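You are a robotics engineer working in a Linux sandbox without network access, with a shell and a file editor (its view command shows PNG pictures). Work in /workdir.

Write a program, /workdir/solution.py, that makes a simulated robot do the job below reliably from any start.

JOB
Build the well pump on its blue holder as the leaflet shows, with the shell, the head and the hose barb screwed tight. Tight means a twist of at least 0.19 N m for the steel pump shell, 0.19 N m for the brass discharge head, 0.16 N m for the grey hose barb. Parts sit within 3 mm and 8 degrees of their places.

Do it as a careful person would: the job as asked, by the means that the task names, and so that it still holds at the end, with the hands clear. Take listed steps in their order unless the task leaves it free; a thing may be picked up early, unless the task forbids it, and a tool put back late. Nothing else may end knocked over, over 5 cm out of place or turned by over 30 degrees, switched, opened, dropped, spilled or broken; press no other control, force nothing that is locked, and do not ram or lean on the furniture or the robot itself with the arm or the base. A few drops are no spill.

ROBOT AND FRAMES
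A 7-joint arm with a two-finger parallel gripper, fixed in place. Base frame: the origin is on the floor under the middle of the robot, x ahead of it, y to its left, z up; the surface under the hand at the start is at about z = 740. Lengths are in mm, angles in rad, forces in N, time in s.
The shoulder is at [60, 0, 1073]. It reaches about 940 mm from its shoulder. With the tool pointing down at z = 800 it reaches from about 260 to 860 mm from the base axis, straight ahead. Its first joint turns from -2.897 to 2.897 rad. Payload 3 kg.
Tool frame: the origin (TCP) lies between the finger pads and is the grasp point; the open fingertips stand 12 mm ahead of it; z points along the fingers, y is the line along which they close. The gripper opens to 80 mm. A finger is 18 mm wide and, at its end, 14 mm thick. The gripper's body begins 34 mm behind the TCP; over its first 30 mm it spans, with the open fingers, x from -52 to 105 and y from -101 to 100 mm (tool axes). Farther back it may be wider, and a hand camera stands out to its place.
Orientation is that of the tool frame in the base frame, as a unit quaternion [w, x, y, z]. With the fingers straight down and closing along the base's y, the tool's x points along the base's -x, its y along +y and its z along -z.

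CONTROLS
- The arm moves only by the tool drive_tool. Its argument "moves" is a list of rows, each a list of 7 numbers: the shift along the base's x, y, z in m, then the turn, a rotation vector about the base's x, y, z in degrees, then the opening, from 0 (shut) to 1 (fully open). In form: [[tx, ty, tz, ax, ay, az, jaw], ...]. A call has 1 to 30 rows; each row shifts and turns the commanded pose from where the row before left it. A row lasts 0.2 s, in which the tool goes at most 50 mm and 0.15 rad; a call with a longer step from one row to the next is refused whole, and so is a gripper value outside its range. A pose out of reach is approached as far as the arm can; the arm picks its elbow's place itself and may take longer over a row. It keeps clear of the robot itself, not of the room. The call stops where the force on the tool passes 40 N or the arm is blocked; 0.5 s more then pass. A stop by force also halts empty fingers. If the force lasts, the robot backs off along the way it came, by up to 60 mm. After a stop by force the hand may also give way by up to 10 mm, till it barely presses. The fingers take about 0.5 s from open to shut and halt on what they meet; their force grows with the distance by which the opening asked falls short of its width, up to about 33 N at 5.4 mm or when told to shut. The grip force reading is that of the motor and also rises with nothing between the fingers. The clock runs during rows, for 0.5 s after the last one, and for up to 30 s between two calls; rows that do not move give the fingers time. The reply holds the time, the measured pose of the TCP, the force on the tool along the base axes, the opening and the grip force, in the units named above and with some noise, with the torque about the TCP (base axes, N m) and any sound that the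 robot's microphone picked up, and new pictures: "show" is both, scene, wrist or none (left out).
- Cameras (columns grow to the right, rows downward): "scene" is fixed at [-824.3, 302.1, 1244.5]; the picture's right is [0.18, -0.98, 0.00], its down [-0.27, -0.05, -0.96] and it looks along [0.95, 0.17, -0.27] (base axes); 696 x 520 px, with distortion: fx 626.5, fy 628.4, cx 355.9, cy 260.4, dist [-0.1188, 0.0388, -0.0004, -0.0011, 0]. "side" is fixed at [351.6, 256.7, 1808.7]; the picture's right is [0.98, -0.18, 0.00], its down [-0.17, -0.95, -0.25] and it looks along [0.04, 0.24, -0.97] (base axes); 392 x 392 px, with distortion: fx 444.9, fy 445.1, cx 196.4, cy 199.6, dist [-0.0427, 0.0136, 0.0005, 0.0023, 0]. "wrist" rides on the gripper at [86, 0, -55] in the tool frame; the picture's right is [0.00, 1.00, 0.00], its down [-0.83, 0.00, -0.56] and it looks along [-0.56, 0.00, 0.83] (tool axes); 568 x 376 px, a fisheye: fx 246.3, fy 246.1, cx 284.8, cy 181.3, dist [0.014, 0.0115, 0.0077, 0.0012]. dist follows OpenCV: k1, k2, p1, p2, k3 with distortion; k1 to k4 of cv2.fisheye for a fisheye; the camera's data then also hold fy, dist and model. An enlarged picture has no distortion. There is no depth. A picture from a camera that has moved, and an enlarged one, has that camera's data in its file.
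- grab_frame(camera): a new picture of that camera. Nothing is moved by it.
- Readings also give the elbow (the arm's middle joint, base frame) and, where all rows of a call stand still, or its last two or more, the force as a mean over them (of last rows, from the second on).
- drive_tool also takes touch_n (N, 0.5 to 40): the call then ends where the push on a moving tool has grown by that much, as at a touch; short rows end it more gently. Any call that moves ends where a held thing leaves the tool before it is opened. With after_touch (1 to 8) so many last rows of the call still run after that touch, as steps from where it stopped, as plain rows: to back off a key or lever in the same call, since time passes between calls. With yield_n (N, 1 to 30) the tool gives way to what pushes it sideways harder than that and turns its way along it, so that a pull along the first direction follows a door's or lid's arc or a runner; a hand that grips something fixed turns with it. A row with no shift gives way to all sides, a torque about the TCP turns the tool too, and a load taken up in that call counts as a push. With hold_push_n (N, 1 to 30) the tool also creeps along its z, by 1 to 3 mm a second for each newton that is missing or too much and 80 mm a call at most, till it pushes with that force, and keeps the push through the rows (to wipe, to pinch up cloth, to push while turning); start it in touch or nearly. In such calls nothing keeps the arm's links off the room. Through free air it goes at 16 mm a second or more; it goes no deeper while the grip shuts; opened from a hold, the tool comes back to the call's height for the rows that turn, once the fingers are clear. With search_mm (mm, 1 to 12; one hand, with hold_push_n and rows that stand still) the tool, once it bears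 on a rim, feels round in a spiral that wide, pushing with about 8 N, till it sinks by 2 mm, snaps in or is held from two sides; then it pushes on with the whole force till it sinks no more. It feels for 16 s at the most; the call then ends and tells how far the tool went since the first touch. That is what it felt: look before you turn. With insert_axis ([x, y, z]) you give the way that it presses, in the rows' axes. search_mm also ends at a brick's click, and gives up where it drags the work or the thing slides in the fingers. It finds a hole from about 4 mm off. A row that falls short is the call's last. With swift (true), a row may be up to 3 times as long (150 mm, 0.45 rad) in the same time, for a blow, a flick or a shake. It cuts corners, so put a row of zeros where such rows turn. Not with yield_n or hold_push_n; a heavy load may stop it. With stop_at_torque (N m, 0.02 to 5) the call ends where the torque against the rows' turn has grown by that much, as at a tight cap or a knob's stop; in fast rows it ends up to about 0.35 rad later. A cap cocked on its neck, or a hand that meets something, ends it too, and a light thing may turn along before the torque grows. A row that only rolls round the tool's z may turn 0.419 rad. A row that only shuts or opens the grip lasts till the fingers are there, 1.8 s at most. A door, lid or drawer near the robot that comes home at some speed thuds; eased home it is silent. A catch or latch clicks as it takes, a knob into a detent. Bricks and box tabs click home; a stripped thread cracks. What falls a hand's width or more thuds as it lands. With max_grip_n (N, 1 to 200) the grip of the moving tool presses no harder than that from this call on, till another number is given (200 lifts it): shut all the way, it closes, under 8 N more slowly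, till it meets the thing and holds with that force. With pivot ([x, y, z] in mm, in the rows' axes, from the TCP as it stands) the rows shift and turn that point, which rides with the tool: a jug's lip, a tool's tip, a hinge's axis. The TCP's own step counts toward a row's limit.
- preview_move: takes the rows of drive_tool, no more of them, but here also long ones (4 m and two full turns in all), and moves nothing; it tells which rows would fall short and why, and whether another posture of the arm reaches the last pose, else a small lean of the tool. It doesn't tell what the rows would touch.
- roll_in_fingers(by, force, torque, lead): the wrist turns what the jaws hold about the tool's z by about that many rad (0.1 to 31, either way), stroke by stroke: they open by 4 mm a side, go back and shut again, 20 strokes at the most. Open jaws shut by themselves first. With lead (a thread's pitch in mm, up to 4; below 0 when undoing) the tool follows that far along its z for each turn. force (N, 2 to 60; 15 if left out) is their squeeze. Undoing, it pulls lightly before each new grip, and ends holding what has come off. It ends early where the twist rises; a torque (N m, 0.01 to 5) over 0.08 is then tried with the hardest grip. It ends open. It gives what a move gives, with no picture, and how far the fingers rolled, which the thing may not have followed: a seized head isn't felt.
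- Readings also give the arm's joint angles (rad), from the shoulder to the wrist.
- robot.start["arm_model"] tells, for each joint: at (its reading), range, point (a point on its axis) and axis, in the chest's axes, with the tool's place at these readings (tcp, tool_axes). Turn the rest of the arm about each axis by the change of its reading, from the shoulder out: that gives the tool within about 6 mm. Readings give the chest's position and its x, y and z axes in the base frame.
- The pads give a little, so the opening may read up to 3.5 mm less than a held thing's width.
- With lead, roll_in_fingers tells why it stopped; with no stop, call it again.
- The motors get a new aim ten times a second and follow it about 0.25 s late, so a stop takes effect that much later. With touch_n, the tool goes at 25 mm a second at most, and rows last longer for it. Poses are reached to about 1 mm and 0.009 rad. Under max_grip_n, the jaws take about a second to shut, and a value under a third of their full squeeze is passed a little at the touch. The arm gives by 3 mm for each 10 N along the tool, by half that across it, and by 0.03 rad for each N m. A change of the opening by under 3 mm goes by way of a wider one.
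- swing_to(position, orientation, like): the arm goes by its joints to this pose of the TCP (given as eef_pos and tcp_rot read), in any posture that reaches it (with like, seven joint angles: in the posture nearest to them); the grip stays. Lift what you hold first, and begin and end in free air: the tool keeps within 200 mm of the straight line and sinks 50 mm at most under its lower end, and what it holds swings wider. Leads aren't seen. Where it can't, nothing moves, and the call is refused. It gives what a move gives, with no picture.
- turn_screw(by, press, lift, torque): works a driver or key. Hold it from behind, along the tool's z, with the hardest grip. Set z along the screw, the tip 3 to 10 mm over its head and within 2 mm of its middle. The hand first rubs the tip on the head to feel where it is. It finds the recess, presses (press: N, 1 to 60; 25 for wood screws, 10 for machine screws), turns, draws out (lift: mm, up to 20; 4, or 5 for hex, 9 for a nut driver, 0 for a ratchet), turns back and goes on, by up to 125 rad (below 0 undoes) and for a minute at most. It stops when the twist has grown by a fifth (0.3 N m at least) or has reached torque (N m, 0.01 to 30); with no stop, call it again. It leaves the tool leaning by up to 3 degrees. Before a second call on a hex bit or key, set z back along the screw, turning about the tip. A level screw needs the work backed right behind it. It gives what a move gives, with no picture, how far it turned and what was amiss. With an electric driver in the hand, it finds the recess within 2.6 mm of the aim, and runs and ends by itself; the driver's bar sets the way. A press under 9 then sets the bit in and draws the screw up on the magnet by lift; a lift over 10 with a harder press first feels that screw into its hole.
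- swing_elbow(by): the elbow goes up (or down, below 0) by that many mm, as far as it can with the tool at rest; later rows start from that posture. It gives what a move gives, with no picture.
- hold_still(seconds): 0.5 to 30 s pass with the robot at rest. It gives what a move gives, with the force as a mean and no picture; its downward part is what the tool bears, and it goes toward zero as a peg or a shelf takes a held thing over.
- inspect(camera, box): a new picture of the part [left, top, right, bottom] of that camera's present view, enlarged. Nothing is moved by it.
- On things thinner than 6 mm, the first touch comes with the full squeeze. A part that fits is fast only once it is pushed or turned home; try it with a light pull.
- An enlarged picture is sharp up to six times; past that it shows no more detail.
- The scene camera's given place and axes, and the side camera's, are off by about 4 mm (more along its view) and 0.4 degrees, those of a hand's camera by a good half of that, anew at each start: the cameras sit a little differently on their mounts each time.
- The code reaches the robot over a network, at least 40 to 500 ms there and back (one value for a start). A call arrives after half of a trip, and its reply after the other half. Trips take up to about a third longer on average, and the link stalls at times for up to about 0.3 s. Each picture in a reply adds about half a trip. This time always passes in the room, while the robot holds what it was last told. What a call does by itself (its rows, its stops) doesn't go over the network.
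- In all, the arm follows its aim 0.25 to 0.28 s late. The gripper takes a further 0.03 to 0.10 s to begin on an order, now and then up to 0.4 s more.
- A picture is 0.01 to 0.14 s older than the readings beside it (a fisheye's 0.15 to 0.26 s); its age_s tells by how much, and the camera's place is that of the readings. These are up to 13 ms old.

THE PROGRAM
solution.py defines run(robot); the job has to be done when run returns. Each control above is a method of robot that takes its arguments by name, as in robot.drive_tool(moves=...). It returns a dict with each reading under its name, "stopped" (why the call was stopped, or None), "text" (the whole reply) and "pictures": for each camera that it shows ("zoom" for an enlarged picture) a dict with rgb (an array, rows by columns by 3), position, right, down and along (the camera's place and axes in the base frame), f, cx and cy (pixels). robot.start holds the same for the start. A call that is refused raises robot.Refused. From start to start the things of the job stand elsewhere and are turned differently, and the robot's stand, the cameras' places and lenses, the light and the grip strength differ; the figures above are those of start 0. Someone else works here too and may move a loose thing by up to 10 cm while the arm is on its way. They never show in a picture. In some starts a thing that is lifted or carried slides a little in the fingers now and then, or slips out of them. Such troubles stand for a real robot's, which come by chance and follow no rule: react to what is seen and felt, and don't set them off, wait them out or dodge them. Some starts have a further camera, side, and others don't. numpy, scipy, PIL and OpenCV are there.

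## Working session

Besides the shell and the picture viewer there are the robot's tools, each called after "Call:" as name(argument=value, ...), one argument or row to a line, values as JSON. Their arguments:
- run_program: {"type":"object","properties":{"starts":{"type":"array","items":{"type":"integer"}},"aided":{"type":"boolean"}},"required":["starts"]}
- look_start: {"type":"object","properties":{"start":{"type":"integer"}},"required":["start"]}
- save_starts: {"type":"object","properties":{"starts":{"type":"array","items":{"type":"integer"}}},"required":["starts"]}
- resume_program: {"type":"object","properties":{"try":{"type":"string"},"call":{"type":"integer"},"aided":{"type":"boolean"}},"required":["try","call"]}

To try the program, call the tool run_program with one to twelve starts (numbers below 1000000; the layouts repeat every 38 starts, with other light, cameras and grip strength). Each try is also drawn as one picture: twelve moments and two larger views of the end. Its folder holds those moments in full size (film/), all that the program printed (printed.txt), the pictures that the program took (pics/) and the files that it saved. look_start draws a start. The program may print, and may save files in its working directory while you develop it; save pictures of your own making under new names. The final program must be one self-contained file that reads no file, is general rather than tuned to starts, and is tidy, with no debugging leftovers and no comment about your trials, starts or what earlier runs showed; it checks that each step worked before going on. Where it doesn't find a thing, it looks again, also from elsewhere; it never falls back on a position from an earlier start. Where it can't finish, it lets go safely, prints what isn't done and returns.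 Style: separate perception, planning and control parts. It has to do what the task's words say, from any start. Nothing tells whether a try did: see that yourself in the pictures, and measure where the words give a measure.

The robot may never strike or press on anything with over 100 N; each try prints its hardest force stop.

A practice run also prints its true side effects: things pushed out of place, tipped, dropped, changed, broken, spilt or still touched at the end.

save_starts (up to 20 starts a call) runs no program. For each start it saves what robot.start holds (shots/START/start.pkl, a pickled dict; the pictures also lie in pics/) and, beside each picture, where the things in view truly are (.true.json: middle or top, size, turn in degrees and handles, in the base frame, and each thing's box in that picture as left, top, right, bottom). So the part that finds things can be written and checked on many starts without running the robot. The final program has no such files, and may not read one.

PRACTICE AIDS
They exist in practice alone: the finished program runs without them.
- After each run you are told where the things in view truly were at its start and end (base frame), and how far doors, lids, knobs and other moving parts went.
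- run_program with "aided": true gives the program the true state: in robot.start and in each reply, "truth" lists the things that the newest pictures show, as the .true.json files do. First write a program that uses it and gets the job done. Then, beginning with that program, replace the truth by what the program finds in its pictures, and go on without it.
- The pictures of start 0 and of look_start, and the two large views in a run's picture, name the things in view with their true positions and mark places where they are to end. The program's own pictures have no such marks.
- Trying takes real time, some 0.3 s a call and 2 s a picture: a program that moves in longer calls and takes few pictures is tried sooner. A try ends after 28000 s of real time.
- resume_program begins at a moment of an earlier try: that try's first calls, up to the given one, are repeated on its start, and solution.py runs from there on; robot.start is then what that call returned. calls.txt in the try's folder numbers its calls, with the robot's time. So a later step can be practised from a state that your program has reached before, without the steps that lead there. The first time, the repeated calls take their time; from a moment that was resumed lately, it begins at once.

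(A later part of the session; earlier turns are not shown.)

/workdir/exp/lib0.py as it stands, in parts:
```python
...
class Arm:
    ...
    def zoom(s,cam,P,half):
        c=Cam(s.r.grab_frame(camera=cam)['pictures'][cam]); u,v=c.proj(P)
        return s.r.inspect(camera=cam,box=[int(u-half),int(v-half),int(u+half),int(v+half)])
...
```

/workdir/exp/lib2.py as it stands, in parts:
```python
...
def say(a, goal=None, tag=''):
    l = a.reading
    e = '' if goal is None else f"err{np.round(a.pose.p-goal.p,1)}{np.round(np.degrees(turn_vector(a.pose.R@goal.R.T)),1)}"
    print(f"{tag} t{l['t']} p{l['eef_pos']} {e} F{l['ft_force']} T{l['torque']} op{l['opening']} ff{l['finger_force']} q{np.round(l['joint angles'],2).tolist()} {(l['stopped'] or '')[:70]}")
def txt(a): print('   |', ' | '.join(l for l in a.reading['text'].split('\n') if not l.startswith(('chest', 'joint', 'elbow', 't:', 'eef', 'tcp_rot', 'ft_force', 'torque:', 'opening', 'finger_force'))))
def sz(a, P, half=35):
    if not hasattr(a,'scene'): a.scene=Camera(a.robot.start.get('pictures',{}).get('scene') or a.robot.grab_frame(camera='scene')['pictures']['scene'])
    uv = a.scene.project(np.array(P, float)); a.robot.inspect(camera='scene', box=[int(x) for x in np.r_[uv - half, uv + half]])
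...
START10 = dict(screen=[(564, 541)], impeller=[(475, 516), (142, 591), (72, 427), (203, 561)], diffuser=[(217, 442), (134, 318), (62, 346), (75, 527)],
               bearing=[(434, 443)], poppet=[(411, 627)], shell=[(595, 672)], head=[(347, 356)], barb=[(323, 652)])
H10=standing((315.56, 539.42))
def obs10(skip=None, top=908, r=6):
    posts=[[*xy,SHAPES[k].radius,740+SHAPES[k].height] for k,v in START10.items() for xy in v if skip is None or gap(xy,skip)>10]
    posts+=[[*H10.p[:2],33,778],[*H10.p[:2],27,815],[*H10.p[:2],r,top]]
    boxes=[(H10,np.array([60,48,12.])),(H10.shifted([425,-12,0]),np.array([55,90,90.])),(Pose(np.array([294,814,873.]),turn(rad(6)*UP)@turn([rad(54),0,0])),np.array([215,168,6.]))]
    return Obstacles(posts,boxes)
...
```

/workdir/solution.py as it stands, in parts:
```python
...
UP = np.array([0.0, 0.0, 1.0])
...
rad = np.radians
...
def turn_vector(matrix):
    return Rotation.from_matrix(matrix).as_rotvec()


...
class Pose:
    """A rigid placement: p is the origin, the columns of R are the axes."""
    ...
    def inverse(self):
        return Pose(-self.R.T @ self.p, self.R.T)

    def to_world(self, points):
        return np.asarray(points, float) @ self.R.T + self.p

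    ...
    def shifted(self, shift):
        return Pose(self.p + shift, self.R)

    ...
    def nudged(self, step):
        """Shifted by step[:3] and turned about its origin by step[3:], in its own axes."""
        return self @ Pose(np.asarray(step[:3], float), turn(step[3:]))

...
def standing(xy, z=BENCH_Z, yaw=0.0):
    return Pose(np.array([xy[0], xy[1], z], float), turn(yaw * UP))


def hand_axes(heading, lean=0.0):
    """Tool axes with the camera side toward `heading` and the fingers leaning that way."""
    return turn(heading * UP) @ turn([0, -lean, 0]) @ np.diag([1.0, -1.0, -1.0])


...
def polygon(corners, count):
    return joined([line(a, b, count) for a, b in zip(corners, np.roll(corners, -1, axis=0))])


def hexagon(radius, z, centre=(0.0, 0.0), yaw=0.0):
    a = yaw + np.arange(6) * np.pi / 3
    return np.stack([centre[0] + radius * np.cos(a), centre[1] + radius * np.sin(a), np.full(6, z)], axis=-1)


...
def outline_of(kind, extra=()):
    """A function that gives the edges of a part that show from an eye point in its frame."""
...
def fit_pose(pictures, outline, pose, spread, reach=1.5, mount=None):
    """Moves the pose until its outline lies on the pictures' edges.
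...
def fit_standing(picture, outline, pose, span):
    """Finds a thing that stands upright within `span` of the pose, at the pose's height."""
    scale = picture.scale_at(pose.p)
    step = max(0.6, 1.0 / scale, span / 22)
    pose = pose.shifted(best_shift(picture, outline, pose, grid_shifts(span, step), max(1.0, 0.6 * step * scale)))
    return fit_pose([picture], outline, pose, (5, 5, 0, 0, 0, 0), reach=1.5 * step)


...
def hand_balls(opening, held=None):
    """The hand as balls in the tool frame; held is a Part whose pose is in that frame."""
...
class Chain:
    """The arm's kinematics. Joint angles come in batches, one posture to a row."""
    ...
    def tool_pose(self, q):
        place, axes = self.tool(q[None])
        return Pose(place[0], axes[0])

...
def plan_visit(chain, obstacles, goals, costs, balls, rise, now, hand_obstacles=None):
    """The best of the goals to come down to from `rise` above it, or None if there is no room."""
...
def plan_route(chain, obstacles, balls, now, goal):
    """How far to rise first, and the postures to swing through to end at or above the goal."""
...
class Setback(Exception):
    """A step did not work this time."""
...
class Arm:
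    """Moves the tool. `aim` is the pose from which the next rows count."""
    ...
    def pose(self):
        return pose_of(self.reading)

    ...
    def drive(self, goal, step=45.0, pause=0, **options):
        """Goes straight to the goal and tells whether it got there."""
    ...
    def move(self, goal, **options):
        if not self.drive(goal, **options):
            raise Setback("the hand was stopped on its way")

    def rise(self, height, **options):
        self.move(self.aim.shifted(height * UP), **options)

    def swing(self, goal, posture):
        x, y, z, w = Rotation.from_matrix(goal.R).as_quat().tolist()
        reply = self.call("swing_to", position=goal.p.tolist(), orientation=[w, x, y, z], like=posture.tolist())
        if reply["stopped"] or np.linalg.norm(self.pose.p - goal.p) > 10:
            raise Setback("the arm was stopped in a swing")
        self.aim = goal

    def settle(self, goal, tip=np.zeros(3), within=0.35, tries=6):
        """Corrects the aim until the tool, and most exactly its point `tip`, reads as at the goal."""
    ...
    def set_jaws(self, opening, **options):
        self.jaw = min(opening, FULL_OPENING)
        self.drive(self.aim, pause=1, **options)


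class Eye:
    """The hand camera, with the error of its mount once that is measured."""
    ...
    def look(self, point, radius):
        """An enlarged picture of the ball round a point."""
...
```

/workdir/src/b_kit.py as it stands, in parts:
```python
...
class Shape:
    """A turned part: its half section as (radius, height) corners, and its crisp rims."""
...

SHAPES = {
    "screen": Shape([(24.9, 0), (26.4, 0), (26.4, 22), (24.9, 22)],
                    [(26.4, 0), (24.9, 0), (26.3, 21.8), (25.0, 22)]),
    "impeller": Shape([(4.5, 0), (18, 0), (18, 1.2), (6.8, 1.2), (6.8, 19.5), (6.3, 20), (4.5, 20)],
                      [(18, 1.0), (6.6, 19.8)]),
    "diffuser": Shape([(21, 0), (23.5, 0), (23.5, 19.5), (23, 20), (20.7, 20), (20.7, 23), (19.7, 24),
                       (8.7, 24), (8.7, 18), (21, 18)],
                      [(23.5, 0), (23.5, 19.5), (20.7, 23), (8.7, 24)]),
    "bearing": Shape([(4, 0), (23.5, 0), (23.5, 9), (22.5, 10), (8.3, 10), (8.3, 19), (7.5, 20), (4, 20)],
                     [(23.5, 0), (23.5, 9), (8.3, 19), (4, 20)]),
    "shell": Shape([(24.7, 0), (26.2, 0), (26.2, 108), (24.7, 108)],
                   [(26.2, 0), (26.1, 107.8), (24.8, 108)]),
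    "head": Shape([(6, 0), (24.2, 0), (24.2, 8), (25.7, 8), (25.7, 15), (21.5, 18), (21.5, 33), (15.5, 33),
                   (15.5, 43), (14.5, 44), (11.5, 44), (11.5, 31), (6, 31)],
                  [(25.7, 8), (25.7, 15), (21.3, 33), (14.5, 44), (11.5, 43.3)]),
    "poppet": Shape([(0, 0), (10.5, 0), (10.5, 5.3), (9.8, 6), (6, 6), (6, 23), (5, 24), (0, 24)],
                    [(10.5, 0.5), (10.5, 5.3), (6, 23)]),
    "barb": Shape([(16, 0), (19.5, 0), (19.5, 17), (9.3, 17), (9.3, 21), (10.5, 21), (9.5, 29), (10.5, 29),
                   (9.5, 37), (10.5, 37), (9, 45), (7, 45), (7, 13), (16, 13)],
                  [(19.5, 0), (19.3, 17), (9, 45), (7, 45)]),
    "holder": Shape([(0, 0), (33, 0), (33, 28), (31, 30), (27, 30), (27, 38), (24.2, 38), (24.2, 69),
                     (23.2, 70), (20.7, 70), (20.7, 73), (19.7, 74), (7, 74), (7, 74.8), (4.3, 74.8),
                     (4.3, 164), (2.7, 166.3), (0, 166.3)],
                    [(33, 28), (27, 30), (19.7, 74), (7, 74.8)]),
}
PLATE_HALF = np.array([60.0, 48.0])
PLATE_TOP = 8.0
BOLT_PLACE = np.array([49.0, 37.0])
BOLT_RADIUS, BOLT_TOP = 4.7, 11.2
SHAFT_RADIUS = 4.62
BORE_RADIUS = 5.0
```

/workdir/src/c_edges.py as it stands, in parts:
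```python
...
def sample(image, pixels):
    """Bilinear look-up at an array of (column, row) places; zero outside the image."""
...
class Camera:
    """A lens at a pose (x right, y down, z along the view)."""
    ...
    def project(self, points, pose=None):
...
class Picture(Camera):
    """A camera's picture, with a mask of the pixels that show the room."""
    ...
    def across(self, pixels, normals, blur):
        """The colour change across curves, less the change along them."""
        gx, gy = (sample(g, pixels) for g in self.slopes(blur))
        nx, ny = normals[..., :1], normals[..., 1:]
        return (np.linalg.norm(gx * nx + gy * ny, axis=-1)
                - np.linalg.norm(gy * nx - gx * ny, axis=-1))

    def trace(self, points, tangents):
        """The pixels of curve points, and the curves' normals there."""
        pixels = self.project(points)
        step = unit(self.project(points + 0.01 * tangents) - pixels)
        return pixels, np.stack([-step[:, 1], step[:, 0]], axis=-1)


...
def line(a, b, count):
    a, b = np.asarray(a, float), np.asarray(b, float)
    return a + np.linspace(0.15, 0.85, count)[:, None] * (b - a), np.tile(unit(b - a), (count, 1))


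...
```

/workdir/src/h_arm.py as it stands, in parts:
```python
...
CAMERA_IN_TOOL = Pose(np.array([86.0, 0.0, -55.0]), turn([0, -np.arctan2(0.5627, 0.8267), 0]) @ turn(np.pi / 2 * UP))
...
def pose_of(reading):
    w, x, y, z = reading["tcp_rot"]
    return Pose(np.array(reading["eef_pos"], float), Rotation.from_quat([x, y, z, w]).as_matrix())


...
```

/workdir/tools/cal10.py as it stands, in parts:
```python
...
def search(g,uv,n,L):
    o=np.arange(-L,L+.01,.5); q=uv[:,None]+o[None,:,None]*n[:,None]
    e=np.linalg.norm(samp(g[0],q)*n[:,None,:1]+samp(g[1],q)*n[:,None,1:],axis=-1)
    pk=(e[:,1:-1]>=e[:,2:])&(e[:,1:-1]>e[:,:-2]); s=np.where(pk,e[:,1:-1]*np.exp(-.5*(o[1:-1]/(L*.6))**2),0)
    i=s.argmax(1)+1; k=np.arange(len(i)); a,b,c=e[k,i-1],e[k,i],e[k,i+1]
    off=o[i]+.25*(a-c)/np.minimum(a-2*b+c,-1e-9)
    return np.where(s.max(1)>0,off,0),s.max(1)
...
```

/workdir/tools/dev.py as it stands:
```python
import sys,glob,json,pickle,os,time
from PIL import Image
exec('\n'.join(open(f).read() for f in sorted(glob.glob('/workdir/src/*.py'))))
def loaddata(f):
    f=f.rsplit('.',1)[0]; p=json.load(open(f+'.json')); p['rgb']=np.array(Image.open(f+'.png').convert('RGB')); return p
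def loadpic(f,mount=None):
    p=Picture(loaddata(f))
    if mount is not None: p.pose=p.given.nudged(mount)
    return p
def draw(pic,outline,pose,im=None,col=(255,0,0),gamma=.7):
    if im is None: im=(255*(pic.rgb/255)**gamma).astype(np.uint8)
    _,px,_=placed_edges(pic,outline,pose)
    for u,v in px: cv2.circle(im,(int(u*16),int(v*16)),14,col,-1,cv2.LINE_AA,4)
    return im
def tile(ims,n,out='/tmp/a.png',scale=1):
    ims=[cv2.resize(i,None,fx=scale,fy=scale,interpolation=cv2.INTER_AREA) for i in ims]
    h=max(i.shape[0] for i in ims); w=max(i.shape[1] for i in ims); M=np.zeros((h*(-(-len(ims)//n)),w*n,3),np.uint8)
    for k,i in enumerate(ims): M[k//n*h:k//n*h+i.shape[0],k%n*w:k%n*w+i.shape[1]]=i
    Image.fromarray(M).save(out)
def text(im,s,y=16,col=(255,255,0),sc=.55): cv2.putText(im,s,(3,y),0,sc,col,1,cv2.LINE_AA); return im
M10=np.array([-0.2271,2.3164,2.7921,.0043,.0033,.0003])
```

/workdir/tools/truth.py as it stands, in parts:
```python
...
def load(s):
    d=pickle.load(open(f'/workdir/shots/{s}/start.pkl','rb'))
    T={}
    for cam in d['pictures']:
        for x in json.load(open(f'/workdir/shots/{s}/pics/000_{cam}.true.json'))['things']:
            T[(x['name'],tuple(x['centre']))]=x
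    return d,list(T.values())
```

View /tmp/a.png

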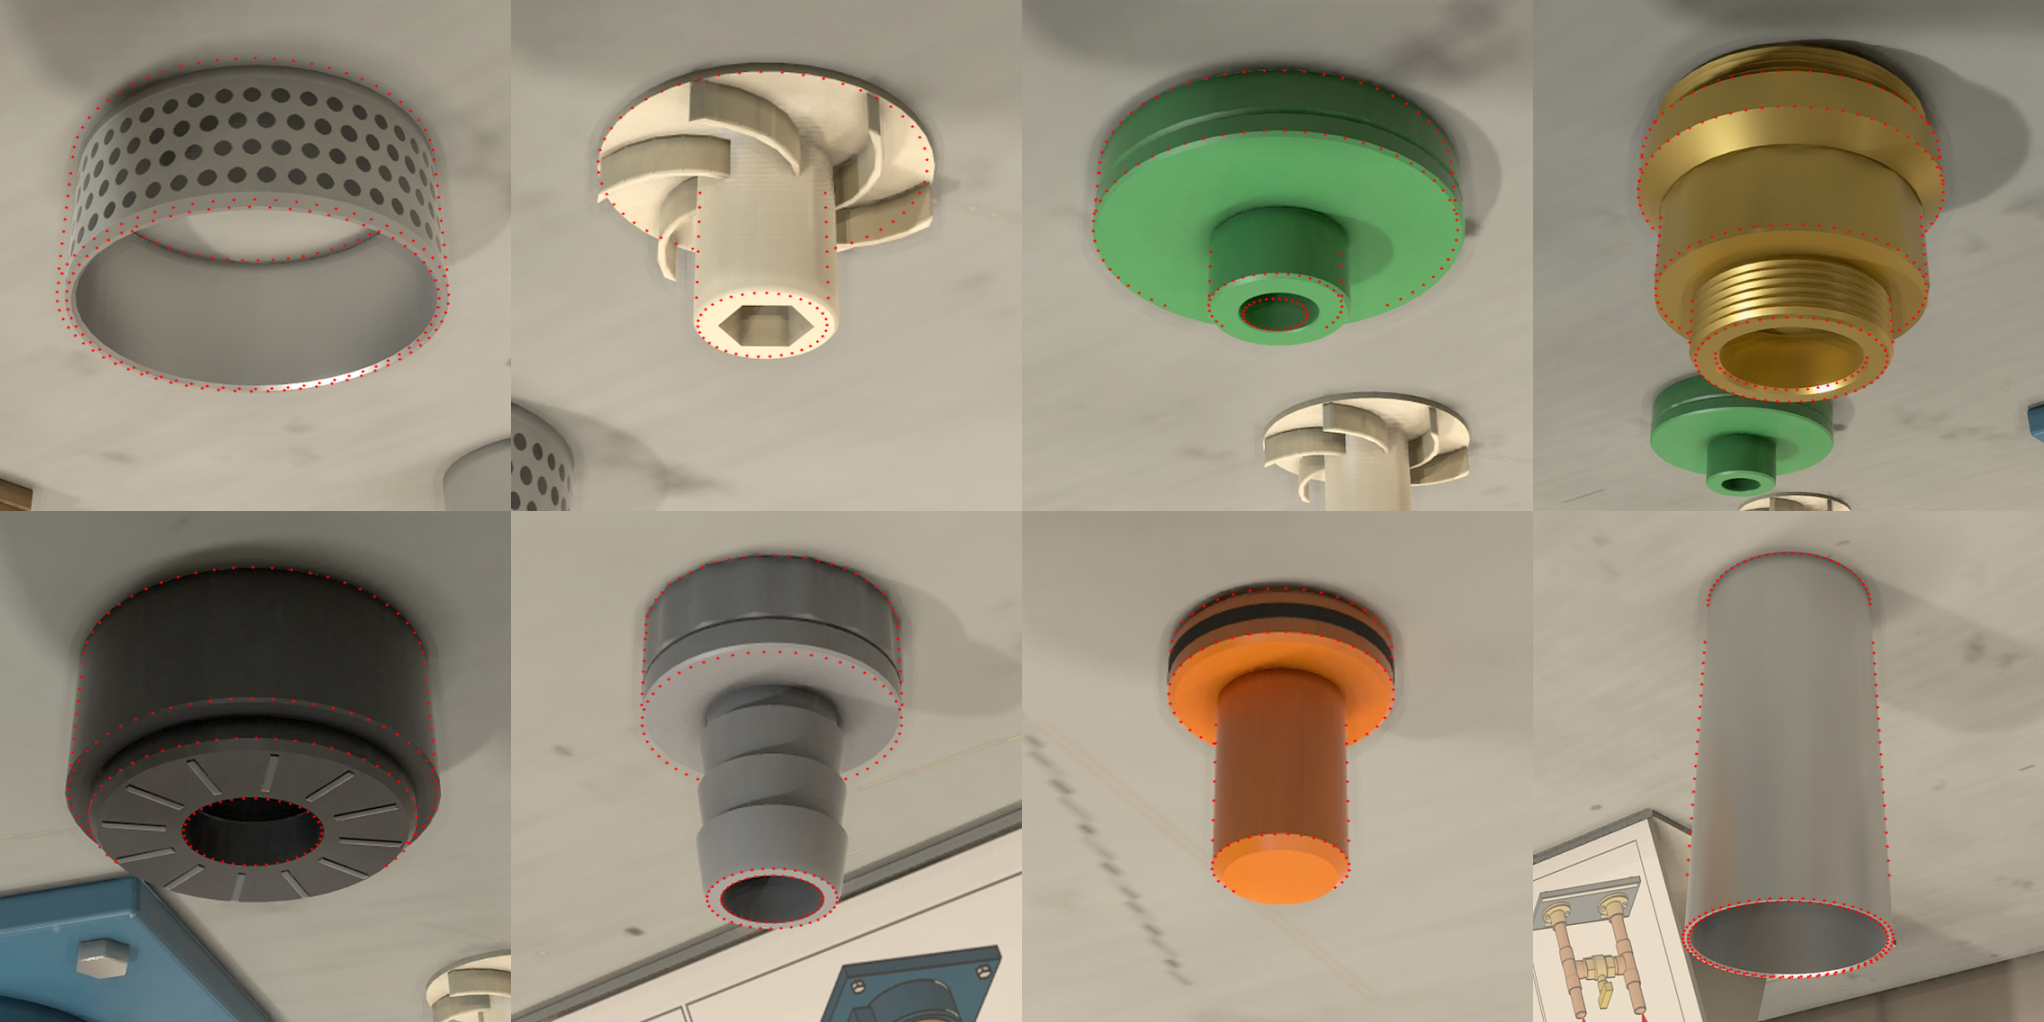

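```bash
cd /workdir && python3 - <<'E'
s=open('src/b_kit.py').read()
i=s.index('SHAPES = {'); 
s=s[:i]+'''SHAPES = {
    "screen": Shape([(24.4, 0), (25.6, 0), (25.6, 21.3), (25.1, 22), (24.4, 22)],
                    [(25.6, 0.2), (24.4, 0.1), (25.6, 21.3), (24.3, 21.8)]),
    "impeller": Shape([(4.5, 0), (18.4, 0), (18.4, 1), (7.3, 1), (7.3, 19.6), (6.9, 20), (4.5, 20)],
                      [(18.4, 0.7), (7.3, 19.8)]),
    "diffuser": Shape([(21, 0), (23.7, 0), (23.7, 19.8), (20.7, 20), (20.7, 23.1), (19.7, 24.1),
                       (8.9, 24.1), (8.9, 18), (21, 18)],
                      [(23.6, 0), (23.7, 19.8), (20.7, 23.1), (8.9, 24.1)]),
    "bearing": Shape([(4.9, 0), (23.8, 0), (23.8, 9.5), (23.3, 10), (8.9, 10), (8.9, 19.6), (8.5, 20), (4.9, 20)],
                     [(23.7, 0), (23.8, 9.5), (8.9, 19.6), (4.9, 19.9)]),
    "shell": Shape([(24.6, 0), (25.8, 0), (25.8, 107.4), (25.4, 108), (24.6, 108)],
                   [(25.7, 0), (25.8, 107.4), (24.6, 107.7)]),
    "head": Shape([(7, 0), (24.2, 0), (24.2, 8), (25.8, 8), (25.8, 15), (21.5, 19), (21.5, 34), (15.5, 34),
                   (15.5, 43), (14.5, 44), (11.7, 44), (10.9, 43.3), (10.9, 34), (7, 34)],
                  [(25.8, 8), (25.8, 15), (21.4, 34), (15.5, 42.8), (10.9, 43.3), (7, 34)]),
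    "poppet": Shape([(0, 0), (10.6, 0), (10.6, 5.4), (9.9, 6), (6, 6), (6, 23), (5, 24), (0, 24)],
                    [(10.6, 0.5), (10.6, 5.4), (6, 23), (5, 24)]),
    "barb": Shape([(16, 0), (19.7, 0), (19.7, 11.5), (19.3, 15.5), (9.3, 16), (9.3, 20), (10.8, 20), (9.4, 28),
                   (10.8, 28), (9.4, 36.4), (10.8, 36.4), (8.9, 45), (7.1, 45), (7.1, 12), (16, 12)],
                  [(19.7, 0.3), (19.3, 15.5), (10.8, 36.4), (8.9, 45), (7.1, 45)]),
    "holder": Shape([(0, 0), (33, 0), (33, 28), (31, 30), (27, 30), (27, 38), (24.2, 38), (24.2, 68.8),
                     (23.2, 70), (20.8, 70), (20.8, 73), (19.6, 74), (7, 74), (7, 74.8), (4.3, 74.8),
                     (4.3, 163.5), (2.7, 166), (0, 166)],
                    [(33, 28), (27, 30), (23.2, 70), (20.8, 73), (7, 74.8)]),
}
PLATE_HALF = np.array([60.0, 48.0])
PLATE_TOP = 8.0
BOLT_PLACE = np.array([49.0, 37.0])
BOLT_RADIUS, BOLT_TOP = 4.7, 11.2
SHAFT_RADIUS, SHAFT_TOP = 4.62, 166.0
BORE_RADIUS = 5.05
'''
open('src/b_kit.py','w').write(s)
E
cat > exp/lib3.py <<'E'

M10=np.array([-0.11,2.9,2.95,6.19e-3,2.9e-3,-.39e-3]); H10=standing((315.58,539.45),740.6)
def impeller_outline(eye):
    return outline_of("impeller", [polygon(hexagon(BORE_RADIUS, 20), 6)])(eye)
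def OUT(k): return impeller_outline if k=='impeller' else outline_of(k)
def travel(a,c,O,balls,v):
    r=plan_route(c,O,balls,a.joints,v.posture_above)
    if r is None: raise Setback('no route')
    if r[0]: a.rise(r[0])
    for q in r[1]: a.swing(c.tool_pose(q),q)
    if np.linalg.norm(a.aim.p-v.above.p)>3: a.move(v.above)
class Hd:
    def __init__(s,kind,pose): s.kind=kind; s.pose=pose
class X:
    def __init__(s,robot):
        s.a=Arm(robot); 
        if 'arm_model' not in robot.start: robot.start.update({k:v for k,v in pickle.load(open('/workdir/shots/10/start.pkl','rb')).items() if k in('arm_model','pictures')})
        s.e=Eye(s.a); s.e.mount=M10; s.c=Chain(robot.start); s.r=5; s.top=907
    def O(s,skip=None): return obs10(skip,s.top,s.r)
    def pick(s,kind,xy,lean,zg,w,force=200):
        a=s.a; sh=SHAPES[kind]; B=hand_balls(w+14); hs=np.arange(24)*np.pi/12
        goals=[Pose(np.array([*xy,740.6+zg]),hand_axes(h,rad(lean))) for h in hs]
        v=plan_visit(s.c,s.O(),goals,np.zeros(24),B,45,a.joints,s.O(xy))
        a.set_jaws(w+14); travel(a,s.c,s.O(),B,v); a.drive(a.aim)
        p=s.e.look(np.array([*xy,740+sh.height/2]),np.hypot(sh.radius,sh.height/2)+6)
        f=fit_standing(p,outline_of(kind),standing(xy,740.6,hs[v.choice]),5)
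        if kind=='impeller':
            f=max((fit_pose([p],impeller_outline,f.pose.nudged([0,0,0,0,0,y]),(2,2,0,0,0,.3)) for y in rad([-20,0,20])),key=lambda f:f.match)
        print(kind,'seen',f.pose.p,round(np.degrees(f.pose.yaw)),round(f.match,2),'heading',round(np.degrees(hs[v.choice])))
        if f.match<.3: raise Setback('not there')
        g=Pose(f.pose.p+zg*UP,v.pose.R); a.settle(g,tries=3); a.set_jaws(0,max_grip_n=force); say(a,g,'gripped')
        held=a.pose.inverse()@f.pose; held=held.shifted([0,-held.to_world(zg*UP)[1],0]); s.held=Hd(kind,held); s.w=a.opening
        START10[kind].remove(xy); a.rise(45)
    def inhand(s):
        a=s.a; k=s.held.kind; sh=SHAPES[k]; P=a.pose@s.held.pose; a.drive(a.aim)
        p=s.e.look(P.to_world(sh.height/2*UP),np.hypot(sh.radius,sh.height/2)+6); P=a.pose@s.held.pose
        f=fit_pose([p],OUT(k),P,(2,2,2,.03,.03,.1*(k=='impeller')),reach=2); d=P.inverse()@f.pose
        print('inhand',round(f.match,2),'shift(tool)',a.pose.R.T@(f.pose.p-P.p),'turn',np.degrees(a.pose.R.T@P.R@turn_vector(d.R)),'held',(a.pose.inverse()@f.pose).p)
        return a.pose.inverse()@f.pose
    def over(s,zlow,zhigh):
        a=s.a; k=s.held.kind; yaws=np.arange(6)*np.pi/3 if k=='impeller' else np.arange(24)*np.pi/12
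        goals=[(H10@standing((0,0),zlow,y))@s.held.pose.inverse() for y in yaws]
        v=plan_visit(s.c,s.O(),goals,np.zeros(len(goals)),hand_balls(s.w+8),zhigh-zlow,a.joints)
        travel(a,s.c,s.O(),hand_balls(s.w,s.held),v); s.yaw=yaws[v.choice]
    def at(s,z): return (H10@standing((0,0),z,s.yaw))@s.held.pose.inverse()
    def z(s): return (s.a.pose@s.held.pose).p-H10.p
    def check(s,kind,z):
        a=s.a; sh=SHAPES[kind]; P=H10.shifted(z*UP); a.drive(a.aim); p=s.e.look(P.p+sh.height/2*UP,42)
        f=fit_pose([p],outline_of(kind),P,(.5,.5,5,.05,.05,0),reach=3); print('check',kind,f.pose.p-P.p,round(np.degrees(f.pose.tilt),1),round(f.match,2)); sz(a,P.p+10*UP,30)
import pickle
E
cat src/*.py exp/lib2.py exp/lib3.py - > solution.py <<'E'
def run(robot):
    x=X(robot); a=x.a
    for w in (80,40):
        a.set_jaws(w); a.drive(a.aim); x.e.look(a.pose.p,w/2+20)
    def put(kind,gate,low,seat,use=True):
        x.over(low,174); h=x.inhand()
        if use: x.held.pose=h
        if gate<160: a.move(x.at(gate+3))
        a.settle(x.at(gate),tip=x.held.pose.p); say(a,x.at(gate),'gate'); x.e.look((a.pose@x.held.pose).p,40)
        a.drive(x.at(low),step=3,touch_n=10); say(a,None,'down'); print('z',x.z())
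        a.set_jaws(x.w+8); say(a,None,'open'); txt(a); a.rise(174-low); x.check(kind,seat)
    x.pick('screen',START10['screen'][0],43,18,52,20); put('screen',73,61,38)
    for n in range(4):
        x.pick('impeller',START10['impeller'][0],0,21,15,20); put('impeller',168,max(116,75+20*n),75+20*n)
        xy=START10['diffuser'][0]
        x.pick('diffuser',xy,43 if n<2 else 0,17.5 if n<2 else 23,47,20); put('diffuser',79+20*n,69+20*n+(4 if n==2 else 0),70+20*n)
    x.pick('bearing',START10['bearing'][0],0,24,18,20); put('bearing',168,149,150)
E
echo
```

```text
(no output)
```

Call:
run_program(
  starts=[10],
)

```text
start 10: the program crashed; ended at 68 s after 69 calls; force stops 0; side effects: wp diffuser3 is still touched; picture: runs/010_start10/film.png
truly, at the start (base frame, mm): intake screen middle [564.0, 541.0, 751.0], turned -106.0 degrees; cream impeller middle [142.0, 591.0, 750.0], turned 176.0 degrees; black diffuser middle [62.0, 346.0, 752.0], turned 171.0 degrees; cream impeller middle [475.0, 516.0, 750.0], turned 20.0 degrees; black diffuser middle [134.0, 318.0, 752.0], turned 179.0 degrees; cream impeller middle [72.0, 427.0, 750.0], turned -60.0 degrees; black diffuser middle [75.0, 527.0, 752.0], turned 45.0 degrees; cream impeller middle [203.0, 561.0, 750.0], turned 72.0 degrees; black diffuser middle [217.0, 442.0, 752.0], turned -87.0 degrees; green top bearing middle [434.0, 443.0, 750.0], turned -3.0 degrees; orange check poppet middle [411.0, 627.0, 752.0], turned 16.0 degrees; steel pump shell middle [595.0, 672.0, 794.0], turned 157.0 degrees; brass discharge head middle [347.0, 356.0, 762.0], turned -176.0 degrees; grey hose barb middle [323.0, 652.0, 762.0], turned -142.0 degrees
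truly, at the end (base frame, mm): intake screen middle [316.0, 539.0, 789.0], turned -100.0 degrees; cream impeller middle [142.0, 591.0, 750.0], turned 176.0 degrees; black diffuser middle [62.0, 346.0, 752.0], turned 171.0 degrees; cream impeller middle [315.0, 538.0, 825.0], turned 0.0 degrees; black diffuser middle [134.0, 318.0, 752.0], turned 179.0 degrees; cream impeller middle [72.0, 427.0, 750.0], turned -60.0 degrees; black diffuser middle [75.0, 527.0, 752.0], turned 45.0 degrees; cream impeller middle [203.0, 561.0, 750.0], turned 72.0 degrees; black diffuser middle [219.0, 443.0, 797.0], turned -87.0 degrees; green top bearing middle [434.0, 443.0, 750.0], turned -3.0 degrees; orange check poppet middle [411.0, 627.0, 752.0], turned 16.0 degrees; steel pump shell middle [595.0, 672.0, 794.0], turned 157.0 degrees; brass discharge head middle [347.0, 356.0, 762.0], turned -176.0 degrees; grey hose barb middle [323.0, 652.0, 762.0], turned -142.0 degrees; blue tape reel middle [-100.0, 403.0, 748.0], turned 0.0 degrees; yellow gasket carton middle [-100.0, 500.0, 749.0], turned 84.0 degrees
 0.01, 2.14, 1.67, 0.48, 0.86] 
down t26.5 p[315.2, 539.5, 818.9]  F[-2.8, -2.1, 1.0] T[-0.01, 0.06, -0.02] op53.0 ff18.9 q[1.08, 0.51, 0.02, 2.12, 1.7, 0.49, 0.83] 
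z [ 0.14 -0.29 60.79]
open t27.7 p[317.2, 539.9, 819.6]  F[-0.3, -0.7, 0.3] T[0.0, -0.02, 0.02] op61.1 ff0.1 q[1.08, 0.51, 0.02, 2.12, 1.7, 0.48, 0.84] 
   | mean force: [-0.17, -0.15, 0.04]
check screen [-0.04 -0.48 -1.04] 0.6 0.37
impeller seen [475.1  517.52 740.6 ] -158 0.69 heading 180
gripped t42.3 p[475.3, 517.3, 761.6] err[ 0.2 -0.2  0. ][-0.  -0.1  0. ] F[1.1, 0.2, 0.1] T[0.0, -0.02, 0.0] op14.6 ff16.6 q[0.58, 0.85, 0.34, 1.7, -0.42, 0.66, 1.15] 
inhand 0.9 shift(tool) [-0.55  0.91  0.9 ] turn [0.35 1.47 2.12] held [-0.31  0.91 21.9 ]
gate t48.8 p[314.4, 538.9, 930.0] err[ 0.   0.1 -0.5][-0.1  0.  -0. ] F[0.6, -0.2, 0.1] T[-0.02, 0.03, 0.0] op14.6 ff16.6 q[1.1, 0.31, 0.04, 2.04, -0.06, 0.78, 1.53] 
down t53.1 p[315.3, 538.3, 878.2]  F[1.9, -3.1, 1.5] T[-0.04, -0.01, 0.02] op14.6 ff16.9 q[1.1, 0.41, 0.04, 2.05, -0.07, 0.68, 1.54] 
z [  0.93  -0.56 115.72]
open t54.2 p[314.4, 538.9, 878.2]  F[0.4, -0.7, -0.1] T[0.01, 0.0, -0.02] op22.8 ff0.2 q[1.1, 0.41, 0.04, 2.05, -0.07, 0.68, 1.54] 
   | mean force: [0.64, -0.24, 0.2]
check impeller [-0.46  0.1   1.46] 0.1 0.57
diffuser seen [217.52 442.73 740.6 ] 135 0.72 heading 135
gripped t67.5 p[217.1, 443.2, 758.2] err[-0.4  0.5  0.1][-0.1  0.1  0.1] F[-0.9, 0.1, -0.2] T[-0.04, -0.02, -0.01] op46.6 ff19.0 q[1.04, 0.5, 0.04, 2.37, 1.55, 0.7, 0.41] 
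Traceback (most recent call last):
  File "solution.py", line 877, in run
    x.pick('diffuser',xy,43 if n<2 else 0,17.5 if n<2 else 23,47,20); put('diffuser',79+20*n,69+20*n+(4 if n==2 else 0),70+20*n)
                                                                      ~~~^^^^^^^^^^^^^^^^^^^^^^^^^^^^^^^^^^^^^^^^^^^^^^^^^^^^^^^
  File "solution.py", line 867, in put
    x.over(low,174); h=x.inhand()
    ~~~~~~^^^^^^^^^
  File "solution.py", line 855, in over
    travel(a,s.c,s.O(),hand_balls(s.w,s.held),v); s.yaw=yaws[v.choice]
    ~~~~~~^^^^^^^^^^^^^^^^^^^^^^^^^^^^^^^^^^^^^^
  File "solution.py", line 818, in travel
    r=plan_route(c,O,balls,a.joints,v.posture_above)
                                    ^^^^^^^^^^^^^^^
AttributeError: 'NoneType' object has no attribute 'posture_above'
```

```bash
cd /workdir && head -5 runs/010_start10/printed.txt | cut -c1-200; ls runs/010_start10/pics/*zoom.png | xargs -n1 basename | tr '\n' ' '; cat > /tmp/fing.py <<'E'
exec(open('/workdir/tools/dev.py').read())
M=np.array([-0.11,2.9,2.95,6.19e-3,2.9e-3,-.39e-3]); np.set_printoptions(precision=3,suppress=True)
d=pickle.load(open('/workdir/shots/10/start.pkl','rb')); rel=pose_of(d).inverse()@Camera(d['pictures']['wrist']).pose; print(rel.p,rel.R,turn_vector(CAMERA_IN_TOOL.R.T@rel.R))
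F=sorted(glob.glob('/workdir/runs/010_start10/pics/*zoom.png')); ims=[]
for f,w in zip(F[:2],(80.2,40)):
    p=loadpic(f); p.pose=CAMERA_IN_TOOL.nudged(M)
    y,z=np.meshgrid(np.arange(-60,60,.08),np.arange(16,-24,-.08))
    im=sample(p.rgb,p.project(np.stack([0*y+9,y,z],-1))); im=(255*(im/255)**.6).astype(np.uint8)
    im[::62,::4]=(255,0,0); im[::4,::125]=(255,0,0); ims.append(im)
tile(ims,1)
E
python3 /tmp/fing.py
```

```text
screen seen [563.94 542.72 740.6 ] 90 0.46 heading 90
gripped t14.1 p[564.3, 542.5, 758.5] err[ 0.4 -0.2 -0.1][-0.  -0.3  0.2] F[0.2, 0.1, -0.1] T[0.0, -0.01, -0.01] op53.0 ff18.9 q[0.78, 0.95, 0.02, 1.53, 1.42, 0.5, 1.1] 
inhand 0.63 shift(tool) [-0.08  0.92 -0.62] turn [-1.31  0.54 -1.22] held [-12.11   0.84  12.63]
gate t25.0 p[315.2, 539.8, 831.1] err[ 0.1  0.  -0. ][-0.  -0.2  0.2] F[-0.1, 0.4, -0.8] T[-0.01, 0.02, -0.01] op53.0 ff18.4 q[1.08, 0.48, 0.01, 2.14, 1.67, 0.48, 0.86] 
down t26.5 p[315.2, 539.5, 818.9]  F[-2.8, -2.1, 1.0] T[-0.01, 0.06, -0.02] op53.0 ff18.9 q[1.08, 0.51, 0.02, 2.12, 1.7, 0.49, 0.83] 
003_zoom.png 006_zoom.png 011_zoom.png 023_zoom.png 032_zoom.png 038_zoom.png 039_zoom.png 045_zoom.png 057_zoom.png 060_zoom.png 066_zoom.png 067_zoom.png 073_zoom.png [ 85.2   1.5 -54.7] [[-0.    -0.827 -0.563]
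 [ 1.    -0.001  0.001]
 [-0.001 -0.563  0.827]] [-0.     0.001  0.001]
```

View /tmp/a.png

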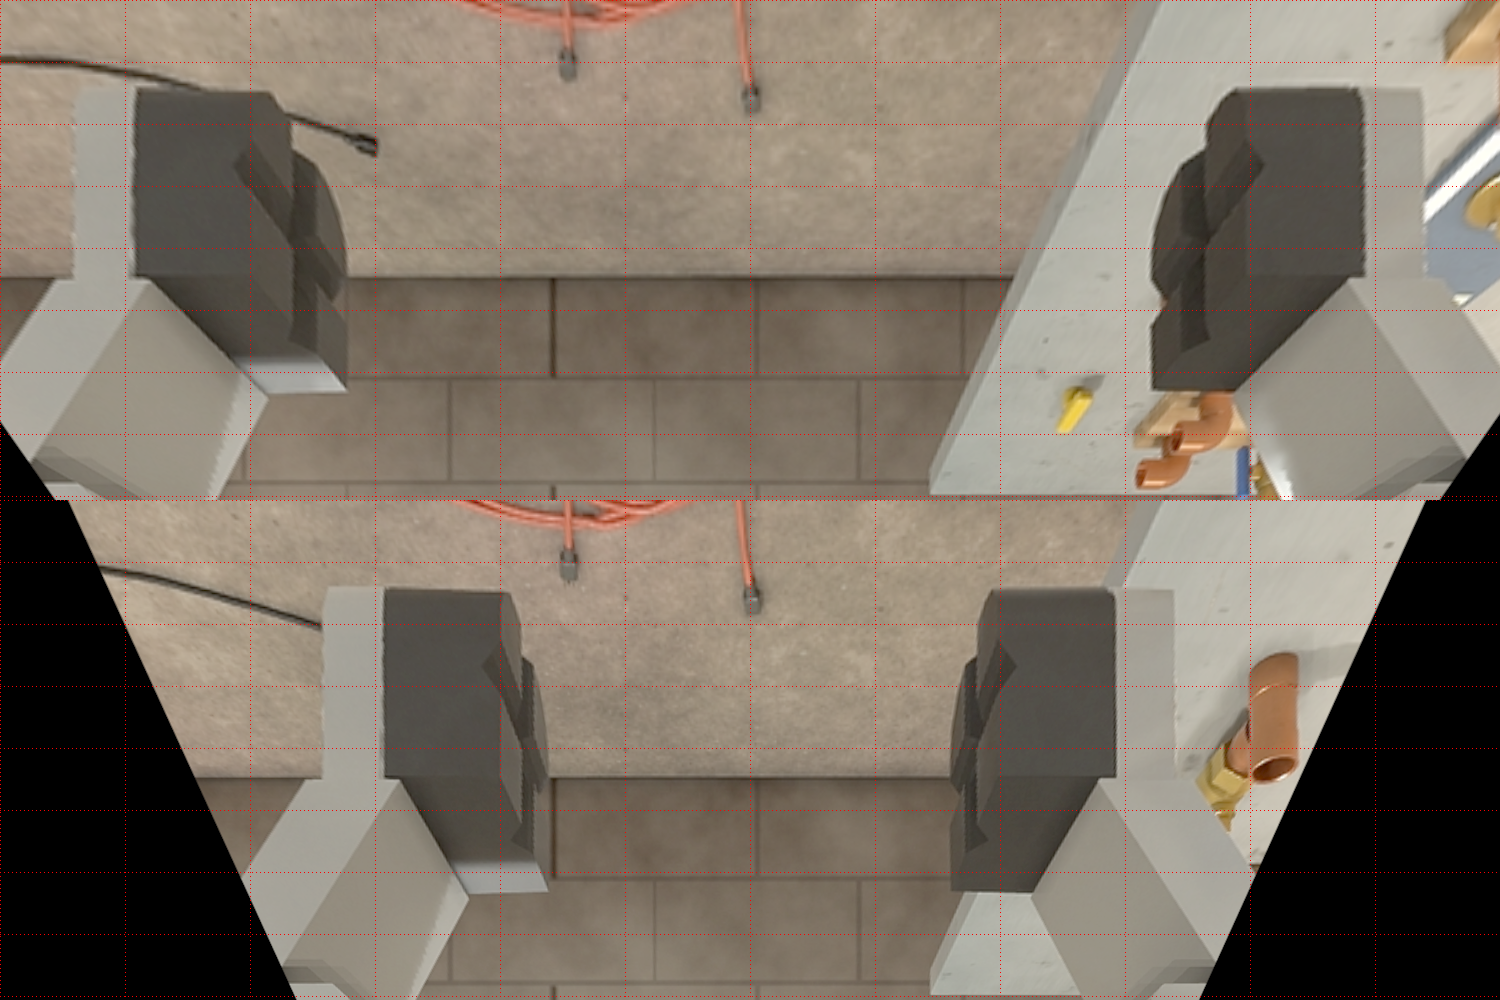

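```bash
cd /workdir && cat > /tmp/rel.py <<'E'
exec(open('/workdir/tools/dev.py').read())
import re
np.set_printoptions(precision=2,suppress=True,linewidth=200)
F=sorted(glob.glob('/workdir/runs/009_start10/pics/*zoom.png'))
L=[l for l in open('/workdir/runs/009_start10/printed.txt') if ' p[' in l]
for f,l in list(zip(F,L))[:54:3]:
    p=np.array(eval(re.search(r' p(\[.*?\])',l)[1])); c=loadpic(f).given; T=c@CAMERA_IN_TOOL.inverse()
    print(l[:18],'base',T.p-p,'tool',T.R.T@(T.p-p))
for s in range(0,12):
    d=pickle.load(open(f'/workdir/shots/{s}/start.pkl','rb')); rel=pose_of(d).inverse()@Camera(d['pictures']['wrist']).pose; print(s,rel.p,turn_vector(CAMERA_IN_TOOL.R.T@rel.R)*1e3,d['tcp_rot'])
print(open(F[0][:-3]+'json').read())
E
python3 /tmp/rel.py
```

```text
holder 180 0 t4.3  base [ 0.61  1.4  -0.11] tool [-1.53  0.06  0.11]
holder 300 30 t19. base [ 0.59  1.45 -0.55] tool [ 0.33 -1.39  0.84]
screen 180 0 t33.1 base [ 0.54  1.75 -0.25] tool [-1.65  0.8   0.25]
screen 300 30 t48. base [ 0.2   1.6  -0.27] tool [-0.27 -1.6   0.15]
impeller 180 0 t59 base [0.89 1.62 0.05] tool [-1.82  0.32 -0.04]
impeller 300 30 t7 base [ 0.68  1.08 -0.47] tool [ 0.2  -1.18  0.66]
bearing 180 0 t86. base [ 0.47  1.57 -0.08] tool [-1.5   0.66  0.08]
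bearing 300 30 t10 base [ 0.34  0.95 -0.21] tool [ 0.04 -0.99  0.27]
head 180 0 t112.8  base [ 0.8   1.54 -0.52] tool [-1.7   0.35  0.52]
head 300 30 t128.0 base [ 0.41  1.12 -0.39] tool [ 0.   -1.16  0.45]
diffuser 180 0 t14 base [ 0.58  1.59 -0.03] tool [-1.69 -0.02  0.03]
diffuser 300 30 t1 base [ 0.08  1.26 -0.4 ] tool [ 0.06 -1.23  0.5 ]
barb 180 0 t172.5  base [0.57 1.8  0.17] tool [-1.88  0.14 -0.16]
barb 300 30 t189.4 base [ 0.2   1.04 -0.44] tool [-0.15 -1.06  0.42]
poppet 180 0 t203. base [ 0.74  1.5  -0.2 ] tool [-1.67  0.08  0.2 ]
poppet 300 30 t221 base [ 0.38  1.29 -0.36] tool [ 0.16 -1.29  0.51]
shell 180 0 t234.6 base [ 0.55  1.37 -0.16] tool [-1.42  0.43  0.17]
shell 300 30 t252. base [ 0.53  1.52 -0.56] tool [ 0.63 -1.22  1.01]
0 [ 85.6   1.  -54.7] [-0.   -0.33 -0.38] [0.0, 0.0, 1.0, 0.0]
1 [ 84.3  -0.3 -54.8] [ 0.53  0.31 -2.04] [0.0, 0.0, 1.0, 0.0]
2 [ 85.3   0.3 -54.5] [ 1.66 -0.5   0.01] [0.0, 0.0, 1.0, 0.0]
3 [ 84.9  -1.  -54.6] [ 1.03 -0.54 -0.35] [0.0, 0.0, 1.0, 0.0]
4 [ 85.4   0.6 -54.6] [ 0.17 -1.1  -0.89] [0.0, 0.0, 1.0, 0.0]
5 [ 86.6  -0.9 -54.8] [-0.06  1.76 -0.4 ] [0.0, 0.0, 1.0, 0.0]
6 [ 84.4  -0.1 -54.6] [-0.5   0.54  1.16] [0.0, 0.0, 1.0, 0.0]
7 [ 85.5   0.9 -54.7] [ 2.02 -0.19  2.41] [0.0, 0.0, 1.0, 0.0]
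8 [ 86.9   0.5 -54.7] [ 0.94  0.08 -0.04] [0.0, 0.0, 1.0, 0.0]
9 [ 84.8  -0.6 -54.8] [ 1.8   0.43 -0.63] [0.0, 0.0, 1.0, 0.0]
10 [ 85.2   1.5 -54.7] [-0.28  0.92  0.73] [0.0, 0.0, 1.0, 0.0]
11 [ 84.8  -1.  -55.1] [0.8  0.84 0.62] [0.0, 0.0, 1.0, 0.0]
{"position": [217.8, 333.3, 1059.5], "right": [-0.9023, 0.431, 0.0026], "down": [0.3579, 0.746, 0.5617], "along": [0.2401, 0.5077, -0.8274], "f": 737.1, "cx": 285.0, "cy": 134.6, "age_s": 0.218}
```

```bash
cd /workdir && cat > /tmp/fing.py <<'E'
exec(open('/workdir/tools/dev.py').read())
M=np.array([-0.11,2.9,2.95,6.19e-3,2.9e-3,-.39e-3]); np.set_printoptions(precision=2,suppress=True)
F=sorted(glob.glob('/workdir/runs/010_start10/pics/*zoom.png'))
for f,w in zip(F[:2],(80.2,40.2)):
    p=loadpic(f); p.pose=Pose(np.array([85.8,0,-54.7]),CAMERA_IN_TOOL.R).nudged(M)
    for sd in (-1,1):
        out=[]
        for name,fn,rng in (('A',lambda v:line((5,sd*(w/2+2),v),(5,sd*(w/2+9),v),8),(10,13)),('B',lambda v:line((-9,sd*(w/2+.5),v),(-9,sd*(w/2+8),v),8),(-8,-4)),('C',lambda v:line((9,sd*(w/2+v),-6),(9,sd*(w/2+v),8),8),(8,10.5)),('D',lambda v:line((-9,sd*(w/2+v),-6),(-9,sd*(w/2+v),-1),8),(-1,1)),('E',lambda v:line((9,sd*(w/2+v),-6),(9,sd*(w/2+v),8),8),(13,15))):
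            vs=np.arange(*rng,.02); sc=[p.across(*p.trace(*fn(v)),1.).mean() for v in vs]; out.append((name,round(vs[np.argmax(sc)],2),round(max(sc))))
        print(w,sd,[(a,float(b),c) for a,b,c in out])
d=pickle.load(open('/workdir/shots/10/start.pkl','rb')); ims=[]
def leaflet(eye): return polygon(np.array([[-210,-96,2],[210,-96,2],[210,96,265],[-210,96,265.]]),30)
P=standing((294,814),740,rad(6))
pics=[Picture(d['pictures'][c]) for c in ('scene','side','wrist')]+[loadpic(f,M) for f in sorted(glob.glob('/workdir/runs/009_start10/pics/*zoom.png'))[0:6:5]]+[loadpic('/workdir/runs/002_start10/pics/001_zoom.png')]
tile([draw(p,leaflet,P) for p in pics],3)
E
python3 /tmp/fing.py
```

```text
80.2 -1 [('A', 12.52, 46), ('B', -5.52, 45), ('C', 9.14, 77), ('D', 0.0, 16), ('E', 13.86, 8)]
80.2 1 [('A', 12.48, 96), ('B', -5.36, 55), ('C', 8.92, 80), ('D', -0.22, 108), ('E', 13.44, 16)]
40.2 -1 [('A', 12.38, 72), ('B', -5.64, 48), ('C', 9.2, 77), ('D', -0.88, 28), ('E', 14.02, 18)]
40.2 1 [('A', 12.58, 60), ('B', -5.54, 99), ('C', 9.1, 91), ('D', -0.2, 26), ('E', 13.74, 16)]
```

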